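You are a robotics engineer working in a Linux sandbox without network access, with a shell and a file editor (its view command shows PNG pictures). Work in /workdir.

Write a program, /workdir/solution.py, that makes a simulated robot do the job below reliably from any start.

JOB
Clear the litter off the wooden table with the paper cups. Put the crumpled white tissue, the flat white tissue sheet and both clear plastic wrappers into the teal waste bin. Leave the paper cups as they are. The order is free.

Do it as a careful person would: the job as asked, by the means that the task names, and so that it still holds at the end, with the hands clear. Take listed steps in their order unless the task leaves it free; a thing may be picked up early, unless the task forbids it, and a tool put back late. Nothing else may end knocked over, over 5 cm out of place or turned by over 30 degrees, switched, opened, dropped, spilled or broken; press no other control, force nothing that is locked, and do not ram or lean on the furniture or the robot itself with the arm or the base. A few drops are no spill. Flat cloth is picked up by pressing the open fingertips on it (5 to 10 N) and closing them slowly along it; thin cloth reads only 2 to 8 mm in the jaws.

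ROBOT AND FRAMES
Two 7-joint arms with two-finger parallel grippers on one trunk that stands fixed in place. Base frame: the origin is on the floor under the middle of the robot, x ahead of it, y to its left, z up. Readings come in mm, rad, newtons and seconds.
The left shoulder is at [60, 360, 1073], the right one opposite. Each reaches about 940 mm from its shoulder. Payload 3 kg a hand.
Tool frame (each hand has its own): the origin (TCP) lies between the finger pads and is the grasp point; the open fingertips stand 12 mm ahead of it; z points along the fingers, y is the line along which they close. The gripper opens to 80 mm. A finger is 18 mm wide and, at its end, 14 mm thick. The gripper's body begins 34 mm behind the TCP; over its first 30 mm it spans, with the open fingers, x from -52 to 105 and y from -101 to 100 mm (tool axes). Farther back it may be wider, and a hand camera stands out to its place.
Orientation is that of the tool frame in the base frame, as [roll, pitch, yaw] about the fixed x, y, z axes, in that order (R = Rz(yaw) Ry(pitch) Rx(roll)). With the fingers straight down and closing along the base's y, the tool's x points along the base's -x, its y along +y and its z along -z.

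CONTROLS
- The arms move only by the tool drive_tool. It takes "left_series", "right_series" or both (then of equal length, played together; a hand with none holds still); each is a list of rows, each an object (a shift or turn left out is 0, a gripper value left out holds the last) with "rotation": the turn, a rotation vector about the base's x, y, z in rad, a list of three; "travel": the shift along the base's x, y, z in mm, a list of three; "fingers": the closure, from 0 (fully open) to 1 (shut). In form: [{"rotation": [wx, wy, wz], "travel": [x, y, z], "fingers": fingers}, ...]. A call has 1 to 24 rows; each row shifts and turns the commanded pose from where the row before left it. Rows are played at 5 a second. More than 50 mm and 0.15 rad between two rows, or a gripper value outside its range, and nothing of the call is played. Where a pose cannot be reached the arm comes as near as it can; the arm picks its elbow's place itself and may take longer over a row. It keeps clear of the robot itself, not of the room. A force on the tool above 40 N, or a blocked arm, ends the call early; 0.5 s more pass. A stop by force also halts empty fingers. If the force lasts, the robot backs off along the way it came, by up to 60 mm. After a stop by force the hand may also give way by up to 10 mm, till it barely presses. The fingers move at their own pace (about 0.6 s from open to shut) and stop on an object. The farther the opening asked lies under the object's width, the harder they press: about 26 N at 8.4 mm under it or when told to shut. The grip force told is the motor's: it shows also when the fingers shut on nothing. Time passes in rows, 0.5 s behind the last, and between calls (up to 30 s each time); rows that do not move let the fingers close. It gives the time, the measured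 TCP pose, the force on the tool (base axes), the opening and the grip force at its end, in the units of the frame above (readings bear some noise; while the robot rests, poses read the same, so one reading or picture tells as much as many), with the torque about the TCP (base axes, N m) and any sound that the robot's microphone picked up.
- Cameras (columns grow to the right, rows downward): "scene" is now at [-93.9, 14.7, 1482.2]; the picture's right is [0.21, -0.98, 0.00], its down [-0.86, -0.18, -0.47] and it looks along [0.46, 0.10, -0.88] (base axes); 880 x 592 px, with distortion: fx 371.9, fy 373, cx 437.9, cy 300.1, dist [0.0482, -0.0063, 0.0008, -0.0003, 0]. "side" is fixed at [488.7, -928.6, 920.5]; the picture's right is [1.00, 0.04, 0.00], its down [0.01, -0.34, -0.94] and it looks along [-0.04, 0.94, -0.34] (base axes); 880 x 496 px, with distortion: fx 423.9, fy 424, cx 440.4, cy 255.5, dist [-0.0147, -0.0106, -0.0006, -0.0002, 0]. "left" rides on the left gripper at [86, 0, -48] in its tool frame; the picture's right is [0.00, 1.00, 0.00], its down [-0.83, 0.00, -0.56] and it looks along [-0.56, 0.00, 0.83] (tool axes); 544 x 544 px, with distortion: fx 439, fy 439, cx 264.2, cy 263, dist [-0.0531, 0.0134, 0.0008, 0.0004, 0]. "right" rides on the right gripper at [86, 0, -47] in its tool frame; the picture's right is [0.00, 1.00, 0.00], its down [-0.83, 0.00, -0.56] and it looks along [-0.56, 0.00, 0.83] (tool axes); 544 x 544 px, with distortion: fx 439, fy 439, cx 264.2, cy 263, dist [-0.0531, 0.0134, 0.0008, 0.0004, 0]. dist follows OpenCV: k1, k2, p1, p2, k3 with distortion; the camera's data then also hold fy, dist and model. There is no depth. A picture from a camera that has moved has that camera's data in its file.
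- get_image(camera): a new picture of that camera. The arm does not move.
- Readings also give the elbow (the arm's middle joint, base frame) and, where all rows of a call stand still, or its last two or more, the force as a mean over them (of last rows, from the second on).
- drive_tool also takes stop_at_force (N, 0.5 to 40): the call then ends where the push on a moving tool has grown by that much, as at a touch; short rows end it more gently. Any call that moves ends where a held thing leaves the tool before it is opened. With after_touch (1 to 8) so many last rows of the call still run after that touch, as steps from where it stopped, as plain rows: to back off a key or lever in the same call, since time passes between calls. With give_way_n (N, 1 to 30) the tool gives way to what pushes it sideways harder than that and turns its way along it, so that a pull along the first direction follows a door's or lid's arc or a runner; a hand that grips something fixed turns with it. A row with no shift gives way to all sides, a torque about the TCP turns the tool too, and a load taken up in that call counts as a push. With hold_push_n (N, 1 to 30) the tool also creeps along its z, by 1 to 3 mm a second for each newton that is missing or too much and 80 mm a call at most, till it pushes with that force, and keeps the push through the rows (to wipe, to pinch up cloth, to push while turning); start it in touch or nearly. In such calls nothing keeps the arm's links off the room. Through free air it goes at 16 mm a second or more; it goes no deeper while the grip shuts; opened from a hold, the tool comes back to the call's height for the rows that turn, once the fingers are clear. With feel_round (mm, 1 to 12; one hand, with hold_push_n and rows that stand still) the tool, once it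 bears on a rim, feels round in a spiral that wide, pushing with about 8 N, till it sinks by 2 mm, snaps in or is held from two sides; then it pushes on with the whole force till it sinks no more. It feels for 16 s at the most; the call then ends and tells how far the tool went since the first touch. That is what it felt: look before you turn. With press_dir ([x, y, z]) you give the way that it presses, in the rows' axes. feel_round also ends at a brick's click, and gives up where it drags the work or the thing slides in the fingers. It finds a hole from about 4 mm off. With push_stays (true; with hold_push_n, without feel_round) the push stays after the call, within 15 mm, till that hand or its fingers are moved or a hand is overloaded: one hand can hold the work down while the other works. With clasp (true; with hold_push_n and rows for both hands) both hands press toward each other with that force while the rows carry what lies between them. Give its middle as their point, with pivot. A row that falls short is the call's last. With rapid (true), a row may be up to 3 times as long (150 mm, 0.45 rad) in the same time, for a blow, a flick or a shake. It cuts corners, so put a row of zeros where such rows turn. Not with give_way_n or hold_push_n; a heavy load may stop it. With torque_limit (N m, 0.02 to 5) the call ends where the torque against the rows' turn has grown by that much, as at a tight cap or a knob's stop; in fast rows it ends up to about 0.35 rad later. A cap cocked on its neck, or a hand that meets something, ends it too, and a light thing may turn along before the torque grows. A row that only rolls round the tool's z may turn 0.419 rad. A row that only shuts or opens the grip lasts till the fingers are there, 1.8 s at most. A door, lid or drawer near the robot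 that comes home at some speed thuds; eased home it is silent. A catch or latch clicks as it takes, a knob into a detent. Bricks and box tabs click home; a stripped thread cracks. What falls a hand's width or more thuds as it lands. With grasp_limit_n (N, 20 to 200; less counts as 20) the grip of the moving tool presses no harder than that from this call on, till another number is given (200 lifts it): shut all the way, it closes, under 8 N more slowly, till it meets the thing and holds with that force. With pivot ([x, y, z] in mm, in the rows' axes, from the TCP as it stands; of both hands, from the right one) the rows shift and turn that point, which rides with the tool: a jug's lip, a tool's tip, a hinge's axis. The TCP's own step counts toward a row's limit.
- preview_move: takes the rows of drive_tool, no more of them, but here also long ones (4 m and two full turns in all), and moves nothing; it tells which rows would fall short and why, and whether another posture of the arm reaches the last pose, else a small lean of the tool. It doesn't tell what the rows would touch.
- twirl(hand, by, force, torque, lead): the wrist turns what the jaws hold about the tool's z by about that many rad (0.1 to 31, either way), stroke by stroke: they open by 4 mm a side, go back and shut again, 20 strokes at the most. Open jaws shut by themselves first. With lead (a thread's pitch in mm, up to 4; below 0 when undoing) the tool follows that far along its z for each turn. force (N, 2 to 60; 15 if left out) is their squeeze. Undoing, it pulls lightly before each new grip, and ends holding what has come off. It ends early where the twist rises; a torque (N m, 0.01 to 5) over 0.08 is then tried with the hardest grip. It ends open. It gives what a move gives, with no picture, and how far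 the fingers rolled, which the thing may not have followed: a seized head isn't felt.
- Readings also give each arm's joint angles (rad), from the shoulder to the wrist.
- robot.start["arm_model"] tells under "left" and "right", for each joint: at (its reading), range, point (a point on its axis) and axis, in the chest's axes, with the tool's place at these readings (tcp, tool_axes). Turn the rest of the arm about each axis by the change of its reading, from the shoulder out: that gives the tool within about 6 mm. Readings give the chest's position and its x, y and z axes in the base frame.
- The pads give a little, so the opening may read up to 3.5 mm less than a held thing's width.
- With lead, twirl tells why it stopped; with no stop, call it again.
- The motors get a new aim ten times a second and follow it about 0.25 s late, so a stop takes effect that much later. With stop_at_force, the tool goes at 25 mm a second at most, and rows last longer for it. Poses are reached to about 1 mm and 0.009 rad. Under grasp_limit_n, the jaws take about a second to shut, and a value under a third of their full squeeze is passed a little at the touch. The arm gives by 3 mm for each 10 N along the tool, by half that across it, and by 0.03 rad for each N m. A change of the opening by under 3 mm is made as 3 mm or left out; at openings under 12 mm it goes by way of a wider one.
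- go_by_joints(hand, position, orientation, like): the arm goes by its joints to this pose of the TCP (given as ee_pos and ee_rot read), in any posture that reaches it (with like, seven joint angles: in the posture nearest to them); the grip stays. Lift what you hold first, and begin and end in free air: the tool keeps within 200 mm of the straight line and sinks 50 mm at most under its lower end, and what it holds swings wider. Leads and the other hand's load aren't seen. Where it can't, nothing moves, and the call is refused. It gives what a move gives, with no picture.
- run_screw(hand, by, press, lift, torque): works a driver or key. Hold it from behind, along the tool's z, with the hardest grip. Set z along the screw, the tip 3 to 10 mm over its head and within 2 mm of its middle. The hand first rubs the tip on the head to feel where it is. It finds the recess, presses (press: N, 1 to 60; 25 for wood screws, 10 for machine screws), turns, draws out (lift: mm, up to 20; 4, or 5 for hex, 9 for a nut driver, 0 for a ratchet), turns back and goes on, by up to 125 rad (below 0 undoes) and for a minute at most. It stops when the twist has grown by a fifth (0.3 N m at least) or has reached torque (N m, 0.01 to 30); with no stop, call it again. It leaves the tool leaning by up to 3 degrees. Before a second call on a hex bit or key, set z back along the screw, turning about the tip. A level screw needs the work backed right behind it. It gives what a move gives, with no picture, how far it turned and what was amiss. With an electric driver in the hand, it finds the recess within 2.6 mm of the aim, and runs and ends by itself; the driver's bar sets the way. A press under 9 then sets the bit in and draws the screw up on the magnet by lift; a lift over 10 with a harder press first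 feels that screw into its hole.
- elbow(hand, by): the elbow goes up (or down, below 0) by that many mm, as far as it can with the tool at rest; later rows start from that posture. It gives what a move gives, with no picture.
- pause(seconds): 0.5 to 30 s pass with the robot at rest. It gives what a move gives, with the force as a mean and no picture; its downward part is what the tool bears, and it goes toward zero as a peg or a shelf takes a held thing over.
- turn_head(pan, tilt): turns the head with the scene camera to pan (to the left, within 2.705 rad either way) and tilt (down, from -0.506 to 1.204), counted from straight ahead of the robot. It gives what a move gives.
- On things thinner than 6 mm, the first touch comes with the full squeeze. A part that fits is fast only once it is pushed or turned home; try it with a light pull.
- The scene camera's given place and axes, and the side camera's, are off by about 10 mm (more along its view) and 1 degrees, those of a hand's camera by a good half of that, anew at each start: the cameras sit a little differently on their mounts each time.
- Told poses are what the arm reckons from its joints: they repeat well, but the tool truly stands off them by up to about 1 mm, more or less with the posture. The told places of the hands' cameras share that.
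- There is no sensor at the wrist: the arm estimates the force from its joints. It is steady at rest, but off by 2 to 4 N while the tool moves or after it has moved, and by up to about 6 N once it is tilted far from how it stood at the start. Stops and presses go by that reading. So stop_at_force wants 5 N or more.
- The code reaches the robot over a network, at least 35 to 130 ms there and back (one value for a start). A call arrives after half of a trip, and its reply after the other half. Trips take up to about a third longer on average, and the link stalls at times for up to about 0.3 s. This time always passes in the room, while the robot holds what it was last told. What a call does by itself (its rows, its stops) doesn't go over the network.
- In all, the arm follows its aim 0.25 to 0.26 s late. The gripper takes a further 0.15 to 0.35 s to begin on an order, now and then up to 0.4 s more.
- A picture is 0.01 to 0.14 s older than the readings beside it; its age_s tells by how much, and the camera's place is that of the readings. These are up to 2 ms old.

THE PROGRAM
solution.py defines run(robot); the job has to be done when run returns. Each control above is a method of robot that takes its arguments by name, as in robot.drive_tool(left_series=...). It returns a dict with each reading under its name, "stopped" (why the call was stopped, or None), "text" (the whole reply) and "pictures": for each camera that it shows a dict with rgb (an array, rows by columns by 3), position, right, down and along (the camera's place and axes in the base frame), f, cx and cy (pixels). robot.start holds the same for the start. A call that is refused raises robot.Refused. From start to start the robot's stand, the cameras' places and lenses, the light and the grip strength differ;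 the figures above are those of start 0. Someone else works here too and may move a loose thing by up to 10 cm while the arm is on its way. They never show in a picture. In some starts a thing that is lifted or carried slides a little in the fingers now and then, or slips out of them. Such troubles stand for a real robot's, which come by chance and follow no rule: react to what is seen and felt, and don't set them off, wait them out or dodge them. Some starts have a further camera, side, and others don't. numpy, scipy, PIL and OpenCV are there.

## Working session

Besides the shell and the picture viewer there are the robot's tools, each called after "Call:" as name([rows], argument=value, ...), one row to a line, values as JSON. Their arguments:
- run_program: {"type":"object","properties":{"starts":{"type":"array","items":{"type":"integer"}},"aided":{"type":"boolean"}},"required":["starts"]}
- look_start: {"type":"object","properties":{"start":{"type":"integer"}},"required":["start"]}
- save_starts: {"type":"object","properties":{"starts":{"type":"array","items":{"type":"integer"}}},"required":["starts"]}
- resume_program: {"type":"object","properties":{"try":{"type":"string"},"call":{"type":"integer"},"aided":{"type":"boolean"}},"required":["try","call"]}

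Start 0 reads:
clock: 0.0
left_ee_pos: [562.1, 353.3, 953.6]
left_ee_rot: [3.14, 0.0, -3.142]
left_wrist_force: [0.0, 0.0, 0.0]
left_torque: [0.0, 0.0, 0.0]
left_gripper_width: 80.0
left_grip_force: 0.1
left_joint angles: [0.042, 0.031, -0.028, 2.361, 0.0, 0.749, 0.014]
left_elbow: [153.2, 357.9, 1386.2]
right_ee_pos: [547.9, -92.2, 973.5]
right_ee_rot: [-3.142, 0.002, -3.141]
right_wrist_force: [0.0, 0.0, 0.0]
right_torque: [0.0, 0.0, 0.0]
right_gripper_width: 80.0
right_grip_force: 0.1
right_joint angles: [0.417, 0.143, 0.086, 2.155, -0.017, 0.841, 0.513]
right_elbow: [173.0, -301.9, 1374.1]
chest position: [0.1, -0.0, 1073.1]
chest axes: [[1.0, 0.0, 0.0], [0.0, 1.0, 0.0], [0.0, 0.0, 1.0]]
head pan, tilt: [0.208, 1.079]
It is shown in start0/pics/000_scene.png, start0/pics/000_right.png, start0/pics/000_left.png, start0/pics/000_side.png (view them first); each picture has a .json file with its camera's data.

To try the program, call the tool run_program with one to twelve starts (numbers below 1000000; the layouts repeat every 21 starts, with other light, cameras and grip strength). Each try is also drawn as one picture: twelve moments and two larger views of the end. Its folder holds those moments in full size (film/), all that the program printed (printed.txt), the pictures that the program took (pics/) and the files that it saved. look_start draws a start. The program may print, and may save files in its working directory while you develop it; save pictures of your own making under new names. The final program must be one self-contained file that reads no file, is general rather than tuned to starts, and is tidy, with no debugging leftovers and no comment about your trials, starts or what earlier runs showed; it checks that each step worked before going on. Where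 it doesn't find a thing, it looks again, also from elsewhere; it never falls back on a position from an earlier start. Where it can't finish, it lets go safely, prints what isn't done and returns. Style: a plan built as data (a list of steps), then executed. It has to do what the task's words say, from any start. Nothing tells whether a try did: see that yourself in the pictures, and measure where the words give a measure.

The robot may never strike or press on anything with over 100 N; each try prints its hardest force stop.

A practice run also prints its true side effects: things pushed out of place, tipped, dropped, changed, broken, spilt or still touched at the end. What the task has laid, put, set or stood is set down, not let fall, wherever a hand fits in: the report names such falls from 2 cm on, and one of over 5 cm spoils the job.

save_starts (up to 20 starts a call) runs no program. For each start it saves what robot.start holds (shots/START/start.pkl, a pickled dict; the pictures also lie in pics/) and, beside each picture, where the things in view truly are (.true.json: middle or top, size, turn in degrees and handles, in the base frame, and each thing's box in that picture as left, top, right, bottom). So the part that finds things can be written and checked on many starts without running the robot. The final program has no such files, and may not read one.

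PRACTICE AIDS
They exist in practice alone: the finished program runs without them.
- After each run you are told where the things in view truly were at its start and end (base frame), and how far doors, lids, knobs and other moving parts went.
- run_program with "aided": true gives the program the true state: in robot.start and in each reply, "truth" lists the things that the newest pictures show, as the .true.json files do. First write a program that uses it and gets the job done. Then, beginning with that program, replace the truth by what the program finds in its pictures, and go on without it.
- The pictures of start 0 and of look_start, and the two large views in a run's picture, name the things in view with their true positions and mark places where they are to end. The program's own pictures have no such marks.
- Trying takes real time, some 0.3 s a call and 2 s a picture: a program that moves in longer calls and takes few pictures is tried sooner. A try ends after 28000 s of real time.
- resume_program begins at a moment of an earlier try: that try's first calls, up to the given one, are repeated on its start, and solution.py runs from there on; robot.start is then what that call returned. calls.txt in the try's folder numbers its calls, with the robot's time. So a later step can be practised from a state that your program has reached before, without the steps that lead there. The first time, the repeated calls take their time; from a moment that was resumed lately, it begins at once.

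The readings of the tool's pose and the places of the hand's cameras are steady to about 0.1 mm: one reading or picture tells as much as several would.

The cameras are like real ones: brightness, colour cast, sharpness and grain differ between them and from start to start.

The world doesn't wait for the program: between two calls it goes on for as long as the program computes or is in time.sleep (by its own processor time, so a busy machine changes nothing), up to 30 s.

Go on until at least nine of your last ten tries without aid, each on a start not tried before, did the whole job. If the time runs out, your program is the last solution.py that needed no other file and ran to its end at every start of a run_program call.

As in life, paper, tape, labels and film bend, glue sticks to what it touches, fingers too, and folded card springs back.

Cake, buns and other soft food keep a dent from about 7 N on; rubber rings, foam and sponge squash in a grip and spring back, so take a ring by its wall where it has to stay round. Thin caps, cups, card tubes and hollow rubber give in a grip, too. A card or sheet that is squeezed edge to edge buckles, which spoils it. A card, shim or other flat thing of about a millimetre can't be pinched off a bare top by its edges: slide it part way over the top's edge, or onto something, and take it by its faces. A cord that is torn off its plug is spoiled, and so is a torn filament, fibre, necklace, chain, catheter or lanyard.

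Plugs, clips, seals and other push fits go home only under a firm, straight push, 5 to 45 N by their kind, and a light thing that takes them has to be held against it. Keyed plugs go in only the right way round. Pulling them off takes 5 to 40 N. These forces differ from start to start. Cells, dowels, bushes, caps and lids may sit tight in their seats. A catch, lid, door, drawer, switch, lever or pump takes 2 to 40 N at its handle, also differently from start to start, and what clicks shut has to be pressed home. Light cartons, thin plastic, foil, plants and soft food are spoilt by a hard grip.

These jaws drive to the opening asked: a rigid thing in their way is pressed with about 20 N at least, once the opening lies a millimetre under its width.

```bash
cd /workdir; ls -laR . | head -50; cat start0/pics/*.json; nproc; python3 -V; python3 -c "import cv2, scipy, numpy; print(cv2.__version__, scipy.__version__, numpy.__version__)"; pip list 2>/dev/null
```

```text
.:
total 16
drwxr-xr-x  4 agent agent 4096 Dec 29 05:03 .
drwxr-xr-x 22 root  root  4096 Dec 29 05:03 ..
drwxr-xr-x  2 agent agent 4096 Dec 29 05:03 pics
drwxr-xr-x  3 agent agent 4096 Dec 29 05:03 start0

./pics:
total 8
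drwxr-xr-x 2 agent agent 4096 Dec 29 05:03 .
drwxr-xr-x 4 agent agent 4096 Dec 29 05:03 ..

./start0:
total 12
drwxr-xr-x 3 agent agent 4096 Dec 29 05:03 .
drwxr-xr-x 4 agent agent 4096 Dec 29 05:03 ..
drwxr-xr-x 2 agent agent 4096 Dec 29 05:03 pics

./start0/pics:
total 2028
drwxr-xr-x 2 agent agent   4096 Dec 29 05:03 .
drwxr-xr-x 3 agent agent   4096 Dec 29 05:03 ..
-rw-r--r-- 1 agent agent    272 Jan  1  1970 000_left.json
-rw-r--r-- 1 agent agent 366680 Jan  1  1970 000_left.png
-rw-r--r-- 1 agent agent    271 Jan  1  1970 000_right.json
-rw-r--r-- 1 agent agent 410961 Jan  1  1970 000_right.png
-rw-r--r-- 1 agent agent    273 Jan  1  1970 000_scene.json
-rw-r--r-- 1 agent agent 625270 Jan  1  1970 000_scene.png
-rw-r--r-- 1 agent agent    275 Jan  1  1970 000_side.json
-rw-r--r-- 1 agent agent 640212 Jan  1  1970 000_side.png
{"position": [475.8, 353.9, 1001.1], "right": [-0.0002, 1.0, 0.0018], "down": [0.8273, -0.0009, 0.5618], "along": [0.5618, 0.0016, -0.8273], "f": 439.0, "cx": 264.2, "cy": 263.0, "fy": 439.0, "dist": [-0.0531, 0.0134, 0.0008, 0.0004, 0], "model": "radial", "age_s": 0.045}{"position": [462.9, -93.6, 1019.9], "right": [-0.0008, 1.0, 0.0008], "down": [0.8262, 0.0001, 0.5634], "along": [0.5634, 0.0011, -0.8262], "f": 439.0, "cx": 264.2, "cy": 263.0, "fy": 439.0, "dist": [-0.0531, 0.0134, 0.0008, 0.0004, 0], "model": "radial", "age_s": 0.026}{"position": [-93.9, 14.7, 1482.2], "right": [0.2061, -0.9785, 0.0], "down": [-0.8624, -0.1816, -0.4726], "along": [0.4624, 0.0974, -0.8813], "f": 371.9, "cx": 437.9, "cy": 300.1, "fy": 373.0, "dist": [0.0482, -0.0063, 0.0008, -0.0003, 0], "model": "radial", "age_s": 0.03}{"position": [488.7, -928.6, 920.5], "right": [0.9991, 0.0422, 0.0], "down": [0.0142, -0.3367, -0.9415], "along": [-0.0398, 0.9407, -0.337],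 "f": 423.9, "cx": 440.4, "cy": 255.5, "fy": 424.0, "dist": [-0.0147, -0.0106, -0.0006, -0.0002, 0], "model": "radial", "age_s": 0.046}2
Python 3.13.15
4.12.0 1.16.1 2.3.5
```

View /workdir/start0/pics/000_scene.png

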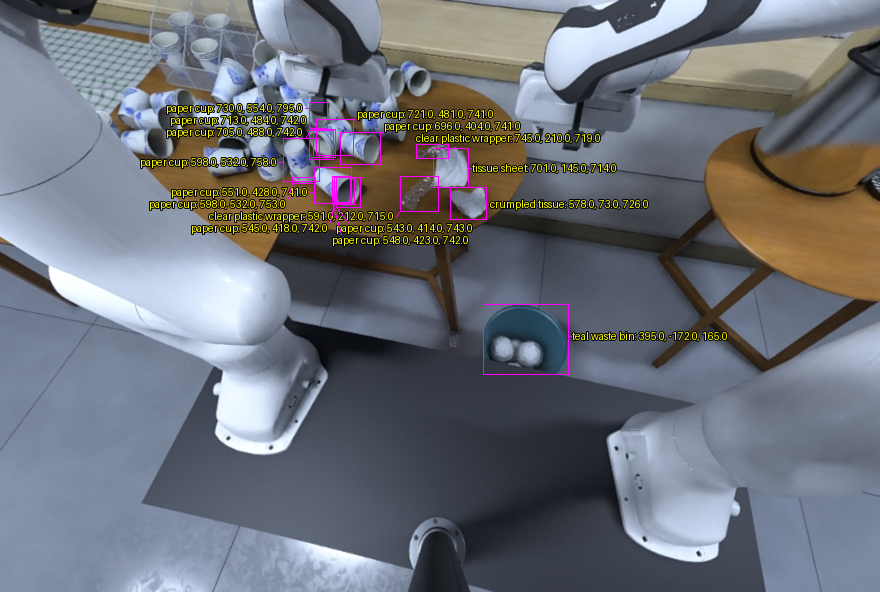

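View /workdir/start0/pics/000_right.png

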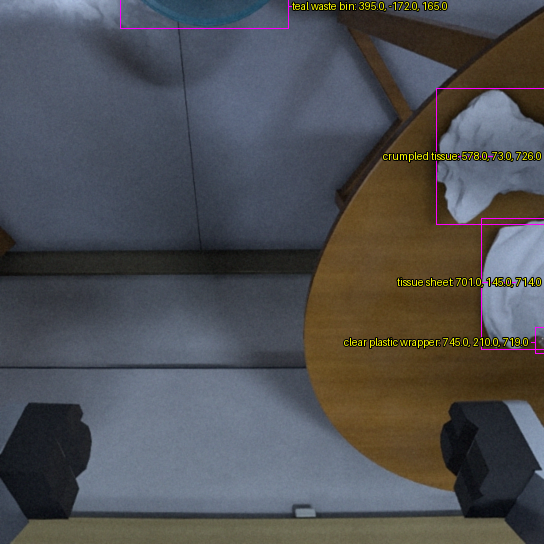

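View /workdir/start0/pics/000_left.png

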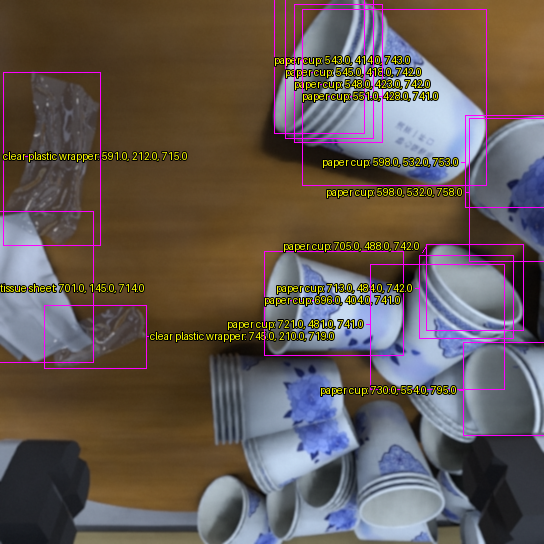

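View /workdir/start0/pics/000_side.png

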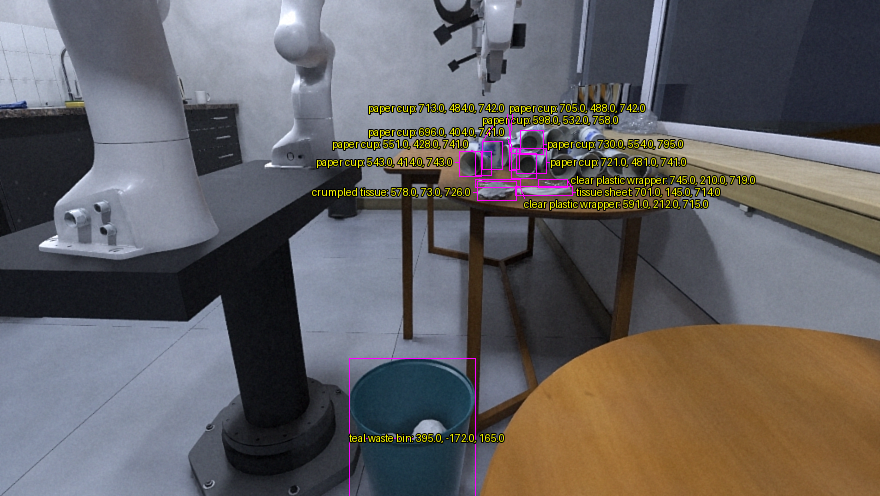

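Call:
save_starts(starts=[0,1,2,3,4,5,6,7,8,9,10,11,12,13,14,15,16,17,18,19])

```text
shots/0: start.pkl, pics/000_scene.true.json, pics/000_right.true.json, pics/000_left.true.json, pics/000_side.true.json
shots/1: start.pkl, pics/000_scene.true.json, pics/000_right.true.json, pics/000_left.true.json, pics/000_side.true.json
shots/2: start.pkl, pics/000_scene.true.json, pics/000_right.true.json, pics/000_left.true.json, pics/000_side.true.json
shots/3: start.pkl, pics/000_scene.true.json, pics/000_right.true.json, pics/000_left.true.json, pics/000_side.true.json
shots/4: start.pkl, pics/000_scene.true.json, pics/000_right.true.json, pics/000_left.true.json, pics/000_side.true.json
shots/5: start.pkl, pics/000_scene.true.json, pics/000_right.true.json, pics/000_left.true.json, pics/000_side.true.json
shots/6: start.pkl, pics/000_scene.true.json, pics/000_right.true.json, pics/000_left.true.json, pics/000_side.true.json
shots/7: start.pkl, pics/000_scene.true.json, pics/000_right.true.json, pics/000_left.true.json, pics/000_side.true.json
shots/8: start.pkl, pics/000_scene.true.json, pics/000_right.true.json, pics/000_left.true.json, pics/000_side.true.json
shots/9: start.pkl, pics/000_scene.true.json, pics/000_right.true.json, pics/000_left.true.json, pics/000_side.true.json
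shots/10: start.pkl, pics/000_scene.true.json, pics/000_right.true.json, pics/000_left.true.json, pics/000_side.true.json
shots/11: start.pkl, pics/000_scene.true.json, pics/000_right.true.json, pics/000_left.true.json, pics/000_side.true.json
shots/12: start.pkl, pics/000_scene.true.json, pics/000_right.true.json, pics/000_left.true.json, pics/000_side.true.json
shots/13: start.pkl, pics/000_scene.true.json, pics/000_right.true.json, pics/000_left.true.json, pics/000_side.true.json
shots/14: start.pkl, pics/000_scene.true.json, pics/000_right.true.json, pics/000_left.true.json, pics/000_side.true.json
shots/15: start.pkl, pics/000_scene.true.json, pics/000_right.true.json, pics/000_left.true.json, pics/000_side.true.json
shots/16: start.pkl, pics/000_scene.true.json, pics/000_right.true.json, pics/000_left.true.json, pics/000_side.true.json
shots/17: start.pkl, pics/000_scene.true.json, pics/000_right.true.json, pics/000_left.true.json, pics/000_side.true.json
shots/18: start.pkl, pics/000_scene.true.json, pics/000_right.true.json, pics/000_left.true.json, pics/000_side.true.json
shots/19: start.pkl, pics/000_scene.true.json, pics/000_right.true.json, pics/000_left.true.json, pics/000_side.true.json
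```

```bash
cd /workdir; ls shots/0 shots/0/pics shots/1/pics; cat shots/0/pics/000_scene.true.json; echo; python3 -c "
import pickle,numpy as np
s=pickle.load(open('shots/0/start.pkl','rb'))
def show(d,ind=0):
    for k,v in d.items():
        if isinstance(v,dict):
            print(' '*ind,k,':');show(v,ind+2)
        elif isinstance(v,np.ndarray): print(' '*ind,k,v.shape,v.dtype)
        else: print(' '*ind,k,repr(v)[:2500])
show(s)
"
```

```text
shots/0:
pics
start.pkl

shots/0/pics:
000_left.json
000_left.png
000_left.true.json
000_right.json
000_right.png
000_right.true.json
000_scene.json
000_scene.png
000_scene.true.json
000_side.json
000_side.png
000_side.true.json

shots/1/pics:
000_left.json
000_left.png
000_left.true.json
000_right.json
000_right.png
000_right.true.json
000_scene.json
000_scene.png
000_scene.true.json
000_side.json
000_side.png
000_side.true.json
{"time_s": 0.0, "things": [{"name": "crumpled tissue", "centre": [578.0, 73.0, 726.0], "corners": [[621.0, 48.0, 735.0], [588.0, 126.0, 735.0], [534.0, 65.0, 725.0], [565.0, 31.0, 722.0]], "top_z": 743.0, "box": [450, 187, 486, 219]}, {"name": "teal waste bin", "centre": [395.0, -172.0, 165.0], "size": [272.0, 268.0, 330.0], "yaw": -90.0, "tilt": 0, "foot_top_z": [0.0, 330.0], "box": [483, 304, 568, 374]}, {"name": "clear plastic wrapper", "centre": [591.0, 212.0, 715.0], "corners": [[652.0, 202.0, 716.0], [547.0, 254.0, 724.0], [530.0, 212.0, 711.0], [628.0, 163.0, 718.0]], "top_z": 725.0, "own_corners": [[547.0, 254.0, 724.0], [530.0, 212.0, 711.0], [628.0, 163.0, 718.0], [652.0, 202.0, 716.0]], "lies_open": 0.79, "box": [400, 176, 438, 211]}, {"name": "tissue sheet", "centre": [701.0, 145.0, 714.0], "corners": [[772.0, 131.0, 716.0], [760.0, 198.0, 710.0], [626.0, 180.0, 711.0], [643.0, 95.0, 722.0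]], "top_z": 723.0, "own_corners": [[626.0, 180.0, 711.0], [643.0, 95.0, 722.0], [771.0, 131.0, 720.0], [760.0, 198.0, 710.0]], "lies_open": 0.9, "box": [433, 148, 468, 187]}, {"name": "clear plastic wrapper", "centre": [745.0, 210.0, 719.0], "corners": [[771.0, 176.0, 713.0], [737.0, 253.0, 726.0], [704.0, 238.0, 725.0], [750.0, 160.0, 722.0]], "top_z": 736.0, "own_corners": [[737.0, 253.0, 726.0], [704.0, 238.0, 725.0], [750.0, 160.0, 722.0], [771.0, 176.0, 713.0]], "lies_open": 0.73, "box": [416, 144, 448, 158]}, {"name": "paper cup", "centre": [543.0, 414.0, 743.0], "size": [76.0, 76.0, 87.0], "yaw": 153.0, "tilt": 82, "foot_top_z": [693.0, 793.0], "box": [336, 177, 360, 207]}, {"name": "paper cup", "centre": [545.0, 418.0, 742.0], "size": [76.0, 76.0, 87.0], "yaw": 153.0, "tilt": 82, "foot_top_z": [692.0, 792.0], "box": [334, 177, 354, 204]}, {"name": "paper cup", "centre": [548.0, 423.0, 742.0], "size": [76.0, 76.0, 87.0], "yaw": 153.0, "tilt": 82, "foot_top_z": [691.0, 792.0], "box": [332, 176, 350, 202]}, {"name": "paper cup", "centre": [551.0, 428.0, 741.0], "size": [76.0, 76.0, 87.0], "yaw": 153.0, "tilt": 82, "foot_top_z": [691.0, 791.0], "box": [314, 167, 351, 203]}, {"name": "paper cup", "centre": [696.0, 404.0, 741.0], "size": [76.0, 76.0, 87.0], "yaw": -22.0, "tilt": 82, "foot_top_z": [683.0, 799.0], "box": [340, 132, 380, 164]}, {"name": "paper cup", "centre": [598.0, 532.0, 758.0], "size": [76.0, 76.0, 87.0], "yaw": -56.0, "tilt": 180, "foot_top_z": [715.0, 801.0], "box": [283, 138, 319, 181]}, {"name": "paper cup", "centre": [598.0, 532.0, 753.0], "size": [76.0, 76.0, 87.0], "yaw": -56.0, "tilt": 180, "foot_top_z": [709.0, 796.0], "box": [292, 177, 315, 183]}, {"name": "paper cup", "centre": [705.0, 488.0, 742.0], "size": [76.0, 76.0, 87.0], "yaw": -117.0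, "tilt": 82, "foot_top_z": [684.0, 801.0], "box": [309, 130, 333, 159]}, {"name": "paper cup", "centre": [713.0, 484.0, 742.0], "size": [76.0, 76.0, 87.0], "yaw": 80.0, "tilt": 82, "foot_top_z": [684.0, 800.0], "box": [313, 129, 335, 157]}, {"name": "paper cup", "centre": [721.0, 481.0, 741.0], "size": [76.0, 76.0, 87.0], "yaw": -145.0, "tilt": 82, "foot_top_z": [691.0, 791.0], "box": [316, 119, 353, 155]}, {"name": "paper cup", "centre": [730.0, 554.0, 795.0], "size": [76.0, 76.0, 87.0], "yaw": -175.0, "tilt": 81, "foot_top_z": [735.0, 855.0], "box": [309, 102, 327, 128]}]}
 stopped None
 text 'clock: 0.0\nleft_ee_pos: [562.1, 353.3, 953.6]\nleft_ee_rot: [3.14, 0.0, -3.142]\nleft_wrist_force: [0.0, 0.0, 0.0]\nleft_torque: [0.0, 0.0, 0.0]\nleft_gripper_width: 80.0\nleft_grip_force: 0.1\nleft_joint angles: [0.042, 0.031, -0.028, 2.361, 0.0, 0.749, 0.014]\nleft_elbow: [153.2, 357.9, 1386.2]\nright_ee_pos: [547.9, -92.2, 973.5]\nright_ee_rot: [-3.142, 0.002, -3.141]\nright_wrist_force: [0.0, 0.0, 0.0]\nright_torque: [0.0, 0.0, 0.0]\nright_gripper_width: 80.0\nright_grip_force: 0.1\nright_joint angles: [0.417, 0.143, 0.086, 2.155, -0.017, 0.841, 0.513]\nright_elbow: [173.0, -301.9, 1374.1]\nchest position: [0.1, -0.0, 1073.1]\nchest axes: [[1.0, 0.0, 0.0], [0.0, 1.0, 0.0], [0.0, 0.0, 1.0]]\nhead pan, tilt: [0.208, 1.079]'
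 clock 0.0
 left_ee_pos [562.1, 353.3, 953.6]
 left_ee_rot [3.14, 0.0, -3.142]
 left_wrist_force [0.0, 0.0, 0.0]
 left_torque [0.0, 0.0, 0.0]
 left_gripper_width 80.0
 left_grip_force 0.1
 left_joint angles [0.042, 0.031, -0.028, 2.361, 0.0, 0.749, 0.014]
 left_elbow [153.2, 357.9, 1386.2]
 right_ee_pos [547.9, -92.2, 973.5]
 right_ee_rot [-3.142, 0.002, -3.141]
 right_wrist_force [0.0, 0.0, 0.0]
 right_torque [0.0, 0.0, 0.0]
 right_gripper_width 80.0
 right_grip_force 0.1
 right_joint angles [0.417, 0.143, 0.086, 2.155, -0.017, 0.841, 0.513]
 right_elbow [173.0, -301.9, 1374.1]
 chest position [0.1, -0.0, 1073.1]
 chest axes [[1.0, 0.0, 0.0], [0.0, 1.0, 0.0], [0.0, 0.0, 1.0]]
 head pan, tilt [0.208, 1.079]
 pictures :
   scene :
     position (3,) float64
     right (3,) float64
     down (3,) float64
     along (3,) float64
     f 371.9
     cx 437.9
     cy 300.1
     fy 373.0
     dist (5,) float64
     model 'radial'
     age_s 0.03
     rgb (592, 880, 3) uint8
   right :
     position (3,) float64
     right (3,) float64
     down (3,) float64
     along (3,) float64
     f 439.0
     cx 264.2
     cy 263.0
     fy 439.0
     dist (5,) float64
     model 'radial'
     age_s 0.026
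     rgb (544, 544, 3) uint8
   left :
     position (3,) float64
     right (3,) float64
     down (3,) float64
     along (3,) float64
     f 439.0
     cx 264.2
     cy 263.0
     fy 439.0
     dist (5,) float64
     model 'radial'
     age_s 0.045
     rgb (544, 544, 3) uint8
   side :
     position (3,) float64
     right (3,) float64
     down (3,) float64
     along (3,) float64
     f 423.9
     cx 440.4
     cy 255.5
     fy 424.0
     dist (5,) float64
     model 'radial'
     age_s 0.046
     rgb (496, 880, 3) uint8
 arm_model :
   left :
     at [0.04224, 0.03211, -0.02862, 2.36195, -0.0007, 0.74805, 0.01379]
     range [[-2.86234, 2.86234], [-1.72788, 1.72788], [-2.86234, 2.86234], [0.10472, 3.03687], [-2.86234, 2.86234], [-0.57596, 3.12414], [-3.64774, 2.07694]]
     point [[60.0, 360.0, 0.0], [60.0, 360.0, 0.0], [70.1, 359.6, 315.8], [152.6, 358.5, 313.2], [474.1, 354.3, 87.7], [474.1, 354.3, 87.7], [562.1, 353.2, -19.4]]
     axis [[0.0, 0.0, -1.0], [0.0422, 0.9991, 0.0], [-0.0321, 0.0014, -0.9995], [0.0135, 0.9999, 0.0009], [-0.6798, 0.0085, 0.7334], [0.014, 0.9999, 0.0014], [0.0004, -0.0014, 1.0]]
     slides [False, False, False, False, False, False, False]
     tcp [562.0, 353.4, -119.4]
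     tool_axes [[-1.0, 0.0001, 0.0004], [0.0001, 1.0, 0.0014], [-0.0004, 0.0014, -1.0]]
   right :
     at [0.41713, 0.14347, 0.08622, 2.15531, -0.01676, 0.84177, 0.51313]
     range [[-2.86234, 2.86234], [-1.72788, 1.72788], [-2.86234, 2.86234], [0.10472, 3.03687], [-2.86234, 2.86234], [-0.57596, 3.12414], [-3.64774, 2.07694]]
     point [[60.0, -360.0, 0.0], [60.0, -360.0, 0.0], [101.3, -341.7, 312.8], [172.8, -302.2, 301.0], [471.1, -135.6, 107.3], [471.1, -135.6, 107.3], [547.9, -92.3, 0.4]]
     axis [[0.0, 0.0, 1.0], [-0.4052, 0.9142, 0.0], [0.1308, 0.058, 0.9897], [-0.4816, 0.8763, 0.0123], [0.6506, 0.3669, -0.665], [-0.4914, 0.8709, -0.0002], [0.0015, 0.0006, -1.0]]
     slides [False, False, False, False, False, False, False]
     tcp [548.0, -92.2, -99.6]
     tool_axes [[-1.0, -0.0006, -0.0015], [-0.0006, 1.0, 0.0006], [0.0015, 0.0006, -1.0]]
```

Call:
save_starts(starts=[20,21,22,23,24,25,26,27,28,29,30,31,32,33,34,35,36,37,38,39])

```text
shots/20: start.pkl, pics/000_scene.true.json, pics/000_right.true.json, pics/000_left.true.json, pics/000_side.true.json
shots/21: start.pkl, 
shots/22: start.pkl, pics/000_scene.true.json, pics/000_right.true.json, pics/000_left.true.json, pics/000_side.true.json
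shots/23: start.pkl, pics/000_scene.true.json, pics/000_right.true.json, pics/000_left.true.json, pics/000_side.true.json
shots/24: start.pkl, pics/000_scene.true.json, pics/000_right.true.json, pics/000_left.true.json, pics/000_side.true.json
shots/25: start.pkl, pics/000_scene.true.json, pics/000_right.true.json, pics/000_left.true.json, pics/000_side.true.json
shots/26: start.pkl, pics/000_scene.true.json, pics/000_right.true.json, pics/000_left.true.json, pics/000_side.true.json
shots/27: start.pkl, pics/000_scene.true.json, pics/000_right.true.json, pics/000_left.true.json, pics/000_side.true.json
shots/28: start.pkl, pics/000_scene.true.json, pics/000_right.true.json, pics/000_left.true.json, pics/000_side.true.json
shots/29: start.pkl, pics/000_scene.true.json, pics/000_right.true.json, pics/000_left.true.json, pics/000_side.true.json
shots/30: start.pkl, pics/000_scene.true.json, pics/000_right.true.json, pics/000_left.true.json, pics/000_side.true.json
shots/31: start.pkl, pics/000_scene.true.json, pics/000_right.true.json, pics/000_left.true.json, pics/000_side.true.json
shots/32: start.pkl, pics/000_scene.true.json, pics/000_right.true.json, pics/000_left.true.json, pics/000_side.true.json
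shots/33: start.pkl, pics/000_scene.true.json, pics/000_right.true.json, pics/000_left.true.json, pics/000_side.true.json
shots/34: start.pkl, pics/000_scene.true.json, pics/000_right.true.json, pics/000_left.true.json, pics/000_side.true.json
shots/35: start.pkl, pics/000_scene.true.json, pics/000_right.true.json, pics/000_left.true.json, pics/000_side.true.json
shots/36: start.pkl, pics/000_scene.true.json, pics/000_right.true.json, pics/000_left.true.json, pics/000_side.true.json
shots/37: start.pkl, pics/000_scene.true.json, pics/000_right.true.json, pics/000_left.true.json, pics/000_side.true.json
shots/38: start.pkl, pics/000_scene.true.json, pics/000_right.true.json, pics/000_left.true.json, pics/000_side.true.json
shots/39: start.pkl, pics/000_scene.true.json, pics/000_right.true.json, pics/000_left.true.json, pics/000_side.true.json
```

```bash
cd /workdir; mkdir -p dev; cat > dev/summ.py <<'E'
import pickle,json,glob,numpy as np,os
for i in range(40):
    s=pickle.load(open(f'shots/{i}/start.pkl','rb'))
    th={}
    for f in glob.glob(f'shots/{i}/pics/*.true.json'):
        for t in json.load(open(f))['things']:
            th[(t['name'],tuple(t['centre']))]=t
    print(i,list(s['pictures']),s['left_ee_pos'],s['right_ee_pos'],s['head pan, tilt'],s['chest position'])
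    print('    ',[(k[0][:7],tuple(int(x) for x in k[1]),t.get('top_z')) for k,t in sorted(th.items()) if k[0]!='paper cup'])
    cups=np.array([k[1] for k in th if k[0]=='paper cup'])
    if len(cups): print('     cups',len(cups),cups.min(0),cups.max(0))
E
python3 dev/summ.py; ls shots/21/pics
```

```text
0 ['scene', 'right', 'left', 'side'] [562.1, 353.3, 953.6] [547.9, -92.2, 973.5] [0.208, 1.079] [0.1, -0.0, 1073.1]
     [('clear p', (591, 212, 715), 725.0), ('clear p', (745, 210, 719), 736.0), ('crumple', (578, 73, 726), 743.0), ('teal wa', (395, -172, 165), None), ('tissue ', (701, 145, 714), 723.0)]
     cups 11 [543. 404. 741.] [730. 554. 795.]
1 ['scene', 'right', 'left', 'side'] [546.4, 263.2, 976.1] [495.3, -154.1, 943.2] [-0.04, 1.114] [0.1, 0.2, 1073.1]
     [('clear p', (541, 162, 715), 725.0), ('clear p', (695, 160, 719), 736.0), ('crumple', (528, 23, 726), 743.0), ('teal wa', (345, -222, 165), None), ('tissue ', (651, 95, 714), 723.0)]
     cups 11 [493. 299. 741.] [741. 482. 758.]
2 ['scene', 'right', 'left', 'side'] [493.7, 324.7, 930.4] [648.7, -212.0, 1021.8] [0.337, 1.08] [-0.1, -0.1, 1073.0]
     [('clear p', (542, 212, 715), 725.0), ('clear p', (695, 210, 719), 736.0), ('crumple', (528, 72, 726), 743.0), ('teal wa', (345, -172, 165), None), ('tissue ', (651, 145, 714), 723.0)]
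     cups 11 [493. 349. 741.] [741. 532. 758.]
3 ['scene', 'right', 'left', 'side'] [527.7, 316.2, 969.3] [539.1, -164.3, 960.9] [-0.272, 0.934] [0.1, 0.2, 1073.0]
     [('clear p', (592, 212, 715), 725.0), ('clear p', (745, 210, 719), 736.0), ('crumple', (578, 72, 726), 743.0), ('teal wa', (395, -172, 165), None), ('tissue ', (701, 145, 714), 723.0)]
     cups 11 [543. 349. 741.] [791. 532. 758.]
4 ['scene', 'right', 'left', 'side'] [523.6, 225.2, 941.1] [577.0, -209.8, 975.3] [-0.209, 0.881] [-0.0, 0.1, 1073.0]
     [('clear p', (542, 162, 715), 725.0), ('clear p', (695, 160, 719), 736.0), ('crumple', (528, 22, 726), 743.0), ('teal wa', (345, -222, 165), None), ('tissue ', (651, 95, 714), 723.0)]
     cups 11 [493. 299. 741.] [741. 482. 758.]
5 ['scene', 'right', 'left', 'side'] [549.7, 383.2, 939.7] [571.3, -185.2, 956.2] [-0.166, 1.098] [0.2, 0.0, 1072.9]
     [('clear p', (541, 212, 715), 725.0), ('clear p', (695, 210, 719), 736.0), ('crumple', (528, 73, 726), 743.0), ('teal wa', (345, -172, 165), None), ('tissue ', (651, 145, 714), 723.0)]
     cups 11 [493. 404. 741.] [680. 554. 795.]
6 ['scene', 'right', 'left', 'side'] [564.4, 395.4, 975.1] [480.6, -65.9, 963.0] [-0.262, 0.948] [0.0, 0.1, 1073.0]
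     [('clear p', (592, 212, 715), 725.0), ('clear p', (745, 210, 719), 736.0), ('crumple', (578, 72, 726), 743.0), ('teal wa', (395, -172, 165), None), ('tissue ', (701, 145, 714), 723.0)]
     cups 11 [543. 404. 741.] [730. 554. 795.]
7 ['scene', 'right', 'left', 'side'] [589.3, 334.6, 972.6] [538.6, -215.4, 954.8] [0.276, 1.03] [-0.0, -0.0, 1073.1]
     [('clear p', (542, 162, 715), 725.0), ('clear p', (695, 160, 719), 736.0), ('crumple', (528, 22, 726), 743.0), ('teal wa', (345, -222, 165), None), ('tissue ', (651, 95, 714), 723.0)]
     cups 11 [493. 354. 741.] [681. 509. 795.]
8 ['scene', 'right', 'left', 'side'] [421.6, 313.0, 995.3] [585.6, -128.0, 933.2] [-0.295, 1.052] [0.1, 0.0, 1073.2]
     [('clear p', (541, 212, 715), 725.0), ('clear p', (695, 210, 719), 736.0), ('crumple', (528, 73, 726), 743.0), ('teal wa', (345, -172, 165), None), ('tissue ', (651, 145, 714), 723.0)]
     cups 11 [493. 404. 741.] [671. 616. 764.]
9 ['scene', 'right', 'left', 'side'] [494.2, 261.0, 976.7] [519.0, -151.9, 985.2] [-0.136, 1.035] [0.0, -0.2, 1072.9]
     [('clear p', (541, 162, 715), 725.0), ('clear p', (695, 160, 719), 736.0), ('crumple', (528, 23, 726), 743.0), ('teal wa', (345, -222, 165), None), ('tissue ', (651, 95, 714), 723.0)]
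     cups 11 [493. 299. 741.] [741. 482. 758.]
10 ['scene', 'right', 'left', 'side'] [524.9, 379.6, 990.1] [667.3, -147.2, 986.4] [-0.033, 1.019] [-0.0, -0.1, 1073.0]
     [('clear p', (541, 212, 715), 725.0), ('clear p', (695, 210, 719), 736.0), ('crumple', (528, 73, 726), 743.0), ('teal wa', (345, -172, 165), None), ('tissue ', (651, 145, 714), 723.0)]
     cups 11 [493. 404. 741.] [680. 554. 795.]
11 ['scene', 'right', 'left', 'side'] [420.8, 332.8, 973.7] [531.5, -141.3, 947.6] [0.159, 0.901] [-0.1, 0.0, 1073.0]
     [('clear p', (542, 212, 715), 725.0), ('clear p', (695, 210, 719), 736.0), ('crumple', (528, 72, 726), 743.0), ('teal wa', (345, -172, 165), None), ('tissue ', (651, 145, 714), 723.0)]
     cups 11 [493. 404. 741.] [672. 616. 764.]
12 ['scene', 'right', 'left', 'side'] [566.7, 349.8, 953.9] [519.8, -131.2, 1005.0] [-0.349, 0.96] [0.0, 0.0, 1072.8]
     [('clear p', (541, 212, 715), 725.0), ('clear p', (695, 210, 719), 736.0), ('crumple', (528, 73, 726), 743.0), ('teal wa', (345, -172, 165), None), ('tissue ', (651, 145, 714), 723.0)]
     cups 11 [493. 349. 741.] [741. 532. 758.]
13 ['scene', 'right', 'left', 'side'] [532.5, 417.9, 1012.2] [506.9, -83.5, 986.8] [-0.34, 1.023] [0.0, 0.1, 1073.0]
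     [('clear p', (542, 212, 715), 725.0), ('clear p', (695, 210, 719), 736.0), ('crumple', (528, 72, 726), 743.0), ('teal wa', (345, -172, 165), None), ('tissue ', (651, 145, 714), 723.0)]
     cups 11 [493. 404. 741.] [681. 559. 795.]
14 ['scene', 'right', 'left', 'side'] [537.0, 421.6, 973.6] [608.7, -190.1, 993.1] [0.159, 0.997] [-0.1, 0.0, 1073.0]
     [('clear p', (542, 212, 715), 725.0), ('clear p', (695, 210, 719), 736.0), ('crumple', (528, 72, 726), 743.0), ('teal wa', (345, -172, 165), None), ('tissue ', (651, 145, 714), 723.0)]
     cups 11 [493. 404. 741.] [681. 559. 795.]
15 ['scene', 'right', 'left', 'side'] [413.3, 325.8, 952.8] [558.4, -103.9, 1000.5] [0.15, 0.887] [-0.0, -0.0, 1073.1]
     [('clear p', (542, 212, 715), 725.0), ('clear p', (695, 210, 719), 736.0), ('crumple', (528, 72, 726), 743.0), ('teal wa', (345, -172, 165), None), ('tissue ', (651, 145, 714), 723.0)]
     cups 11 [493. 404. 741.] [672. 616. 764.]
16 ['scene', 'right', 'left', 'side'] [523.0, 302.2, 997.7] [518.1, -64.9, 948.0] [0.136, 1.042] [-0.1, -0.0, 1073.1]
     [('clear p', (541, 212, 715), 725.0), ('clear p', (695, 210, 719), 736.0), ('crumple', (528, 73, 726), 743.0), ('teal wa', (345, -172, 165), None), ('tissue ', (651, 145, 714), 723.0)]
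     cups 11 [493. 349. 741.] [741. 532. 758.]
17 ['scene', 'right', 'left', 'side'] [589.0, 318.4, 931.3] [523.3, -112.0, 927.9] [-0.073, 1.051] [0.0, -0.0, 1073.2]
     [('clear p', (541, 212, 715), 725.0), ('clear p', (695, 210, 719), 736.0), ('crumple', (528, 73, 726), 743.0), ('teal wa', (345, -172, 165), None), ('tissue ', (651, 145, 714), 723.0)]
     cups 11 [493. 349. 741.] [741. 488. 743.]
18 ['scene', 'right', 'left', 'side'] [541.4, 316.9, 929.9] [616.5, -190.2, 998.4] [0.26, 0.979] [0.2, -0.2, 1073.1]
     [('clear p', (542, 212, 715), 725.0), ('clear p', (695, 210, 719), 736.0), ('crumple', (528, 72, 726), 743.0), ('teal wa', (345, -172, 165), None), ('tissue ', (651, 145, 714), 723.0)]
     cups 11 [493. 349. 741.] [741. 532. 758.]
19 ['scene', 'right', 'left', 'side'] [588.2, 324.1, 1001.7] [681.8, -116.2, 933.9] [0.03, 0.969] [0.1, -0.2, 1073.1]
     [('clear p', (542, 212, 715), 725.0), ('clear p', (695, 210, 719), 736.0), ('crumple', (528, 72, 726), 743.0), ('teal wa', (345, -172, 165), None), ('tissue ', (651, 145, 714), 723.0)]
     cups 11 [493. 349. 741.] [741. 488. 743.]
20 ['scene', 'right', 'left', 'side'] [500.0, 322.5, 985.8] [572.7, -70.5, 953.3] [0.147, 1.035] [-0.2, -0.1, 1073.1]
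     [('clear p', (541, 212, 715), 725.0), ('clear p', (695, 210, 719), 736.0), ('crumple', (528, 73, 726), 743.0), ('teal wa', (345, -172, 165), None), ('tissue ', (651, 145, 714), 723.0)]
     cups 11 [493. 349. 741.] [741. 532. 758.]
21 ['scene', 'right', 'left', 'side'] [429.8, 337.9, 992.0] [563.6, -150.3, 932.9] [-0.079, 0.873] [0.2, -0.0, 1073.0]
     []
22 ['scene', 'right', 'left', 'side'] [483.7, 283.0, 977.2] [629.5, -215.6, 941.4] [-0.164, 0.92] [0.0, 0.0, 1073.0]
     [('clear p', (542, 162, 715), 725.0), ('clear p', (695, 160, 719), 736.0), ('crumple', (528, 22, 726), 743.0), ('teal wa', (345, -222, 165), None), ('tissue ', (651, 95, 714), 723.0)]
     cups 11 [493. 354. 741.] [680. 504. 795.]
23 ['scene', 'right', 'left', 'side'] [442.1, 343.9, 922.9] [532.3, -119.5, 931.0] [-0.297, 0.965] [-0.0, -0.1, 1072.9]
     [('clear p', (542, 212, 715), 725.0), ('clear p', (695, 210, 719), 736.0), ('crumple', (528, 72, 726), 743.0), ('teal wa', (345, -172, 165), None), ('tissue ', (651, 145, 714), 723.0)]
     cups 11 [493. 404. 741.] [672. 616. 764.]
24 ['scene', 'right', 'left', 'side'] [548.9, 291.3, 919.4] [618.4, -161.5, 1004.8] [0.374, 1.028] [-0.1, 0.2, 1072.9]
     [('clear p', (592, 212, 715), 725.0), ('clear p', (745, 210, 719), 736.0), ('crumple', (578, 72, 726), 743.0), ('teal wa', (395, -172, 165), None), ('tissue ', (701, 145, 714), 723.0)]
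     cups 11 [543. 349. 741.] [791. 532. 758.]
25 ['scene', 'right', 'left', 'side'] [540.5, 249.2, 994.8] [528.2, -138.5, 957.6] [0.082, 1.079] [-0.0, -0.2, 1073.0]
     [('clear p', (542, 162, 715), 725.0), ('clear p', (695, 160, 719), 736.0), ('crumple', (528, 22, 726), 743.0), ('teal wa', (345, -222, 165), None), ('tissue ', (651, 95, 714), 723.0)]
     cups 11 [493. 299. 741.] [741. 482. 758.]
26 ['scene', 'right', 'left', 'side'] [485.6, 392.1, 934.4] [635.4, -170.2, 962.9] [-0.052, 1.0] [-0.1, 0.0, 1073.2]
     [('clear p', (541, 212, 715), 725.0), ('clear p', (695, 210, 719), 736.0), ('crumple', (528, 73, 726), 743.0), ('teal wa', (345, -172, 165), None), ('tissue ', (651, 145, 714), 723.0)]
     cups 11 [493. 404. 741.] [671. 616. 764.]
27 ['scene', 'right', 'left', 'side'] [519.5, 293.5, 955.7] [479.5, -74.6, 983.1] [0.307, 0.918] [0.1, -0.2, 1072.9]
     [('clear p', (592, 212, 715), 725.0), ('clear p', (745, 210, 719), 736.0), ('crumple', (578, 72, 726), 743.0), ('teal wa', (395, -172, 165), None), ('tissue ', (701, 145, 714), 723.0)]
     cups 11 [543. 349. 741.] [791. 532. 758.]
28 ['scene', 'right', 'left', 'side'] [589.1, 312.1, 1016.2] [529.4, -166.2, 965.3] [-0.201, 1.091] [-0.1, 0.0, 1072.9]
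     [('clear p', (542, 162, 715), 725.0), ('clear p', (695, 160, 719), 736.0), ('crumple', (528, 22, 726), 743.0), ('teal wa', (345, -222, 165), None), ('tissue ', (651, 95, 714), 723.0)]
     cups 11 [493. 354. 741.] [681. 509. 795.]
29 ['scene', 'right', 'left', 'side'] [479.4, 263.7, 924.5] [680.1, -142.8, 1006.8] [-0.002, 0.956] [-0.0, 0.1, 1073.0]
     [('clear p', (541, 212, 715), 725.0), ('clear p', (695, 210, 719), 736.0), ('crumple', (528, 73, 726), 743.0), ('teal wa', (345, -172, 165), None), ('tissue ', (651, 145, 714), 723.0)]
     cups 11 [493. 349. 741.] [741. 532. 758.]
30 ['scene', 'right', 'left', 'side'] [485.7, 310.7, 1013.7] [644.1, -132.2, 939.2] [-0.279, 0.937] [0.1, 0.1, 1073.1]
     [('clear p', (541, 162, 715), 725.0), ('clear p', (695, 160, 719), 736.0), ('crumple', (528, 23, 726), 743.0), ('teal wa', (345, -222, 165), None), ('tissue ', (651, 95, 714), 723.0)]
     cups 11 [493. 354. 741.] [680. 504. 795.]
31 ['scene', 'right', 'left', 'side'] [492.8, 258.5, 952.6] [536.2, -136.3, 946.2] [-0.171, 0.969] [-0.2, 0.0, 1073.0]
     [('clear p', (541, 212, 715), 725.0), ('clear p', (695, 210, 719), 736.0), ('crumple', (528, 73, 726), 743.0), ('teal wa', (345, -172, 165), None), ('tissue ', (651, 145, 714), 723.0)]
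     cups 11 [493. 349. 741.] [741. 532. 758.]
32 ['scene', 'right', 'left', 'side'] [525.9, 302.5, 1016.3] [611.0, -115.3, 1013.0] [-0.126, 1.016] [-0.0, 0.0, 1072.8]
     [('clear p', (542, 212, 715), 725.0), ('clear p', (695, 210, 719), 736.0), ('crumple', (528, 72, 726), 743.0), ('teal wa', (345, -172, 165), None), ('tissue ', (651, 145, 714), 723.0)]
     cups 11 [493. 349. 741.] [741. 532. 758.]
33 ['scene', 'right', 'left', 'side'] [456.5, 308.1, 941.8] [658.1, -147.4, 953.5] [0.176, 0.946] [0.0, -0.0, 1073.1]
     [('clear p', (542, 212, 715), 725.0), ('clear p', (695, 210, 719), 736.0), ('crumple', (528, 72, 726), 743.0), ('teal wa', (345, -172, 165), None), ('tissue ', (651, 145, 714), 723.0)]
     cups 11 [493. 349. 741.] [741. 532. 758.]
34 ['scene', 'right', 'left', 'side'] [543.3, 365.6, 978.0] [630.4, -130.5, 949.6] [0.042, 1.025] [-0.1, 0.0, 1072.9]
     [('clear p', (541, 212, 715), 725.0), ('clear p', (695, 210, 719), 736.0), ('crumple', (528, 73, 726), 743.0), ('teal wa', (345, -172, 165), None), ('tissue ', (651, 145, 714), 723.0)]
     cups 11 [493. 404. 741.] [680. 554. 795.]
35 ['scene', 'right', 'left', 'side'] [493.4, 278.5, 931.6] [544.4, -76.8, 940.1] [0.169, 1.065] [0.2, 0.0, 1072.9]
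     [('clear p', (541, 212, 715), 725.0), ('clear p', (695, 210, 719), 736.0), ('crumple', (528, 73, 726), 743.0), ('teal wa', (345, -172, 165), None), ('tissue ', (651, 145, 714), 723.0)]
     cups 11 [493. 349. 741.] [741. 532. 758.]
36 ['scene', 'right', 'left', 'side'] [455.4, 240.7, 961.6] [614.3, -146.9, 958.3] [-0.089, 0.991] [0.0, 0.0, 1073.1]
     [('clear p', (541, 212, 715), 725.0), ('clear p', (695, 210, 719), 736.0), ('crumple', (528, 73, 726), 743.0), ('teal wa', (345, -172, 165), None), ('tissue ', (651, 145, 714), 723.0)]
     cups 11 [493. 349. 741.] [741. 532. 758.]
37 ['scene', 'right', 'left', 'side'] [446.1, 325.3, 923.3] [599.4, -87.9, 931.7] [-0.262, 0.972] [-0.1, -0.0, 1072.8]
     [('clear p', (541, 212, 715), 725.0), ('clear p', (695, 210, 719), 736.0), ('crumple', (528, 73, 726), 743.0), ('teal wa', (345, -172, 165), None), ('tissue ', (651, 145, 714), 723.0)]
     cups 11 [493. 404. 741.] [671. 616. 764.]
38 ['scene', 'right', 'left', 'side'] [453.9, 359.6, 997.6] [505.1, -159.2, 963.8] [0.356, 1.031] [-0.0, -0.1, 1073.0]
     [('clear p', (542, 212, 715), 725.0), ('clear p', (695, 210, 719), 736.0), ('crumple', (528, 72, 726), 743.0), ('teal wa', (345, -172, 165), None), ('tissue ', (651, 145, 714), 723.0)]
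     cups 11 [493. 404. 741.] [672. 616. 764.]
39 ['scene', 'right', 'left', 'side'] [536.5, 333.1, 965.4] [588.8, -100.8, 974.5] [-0.271, 1.087] [-0.1, -0.1, 1073.0]
     [('clear p', (542, 212, 715), 725.0), ('clear p', (695, 210, 719), 736.0), ('crumple', (528, 72, 726), 743.0), ('teal wa', (345, -172, 165), None), ('tissue ', (651, 145, 714), 723.0)]
     cups 11 [493. 349. 741.] [741. 532. 758.]
000_left.json
000_left.png
000_right.json
000_right.png
000_scene.json
000_scene.png
000_side.json
000_side.png
```

```bash
cd /workdir; cat > dev/mont.py <<'E'
import pickle,numpy as np,cv2,sys
def mont(ims,cols,name):
    h=max(i.shape[0] for i in ims);w=max(i.shape[1] for i in ims)
    rows=(len(ims)+cols-1)//cols
    M=np.zeros((rows*h,cols*w,3),np.uint8)
    for k,i in enumerate(ims):
        if i.ndim==2:i=np.dstack([i]*3)
        M[k//cols*h:k//cols*h+i.shape[0],k%cols*w:k%cols*w+i.shape[1]]=i
    cv2.imwrite(name,M[...,::-1])
if __name__=='__main__':
  for n,rng in enumerate([range(0,12),range(12,24)]):
    ims=[]
    for i in rng:
        s=pickle.load(open(f'shots/{i}/start.pkl','rb'))
        im=s['pictures']['scene']['rgb'][0:450,130:730].copy()
        cv2.putText(im,str(i),(5,30),0,1,(255,0,0),2)
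        ims.append(im)
    mont(ims,3,f'dev/m_scene{n}.png')
E
python3 dev/mont.py
```

```text
(no output)
```

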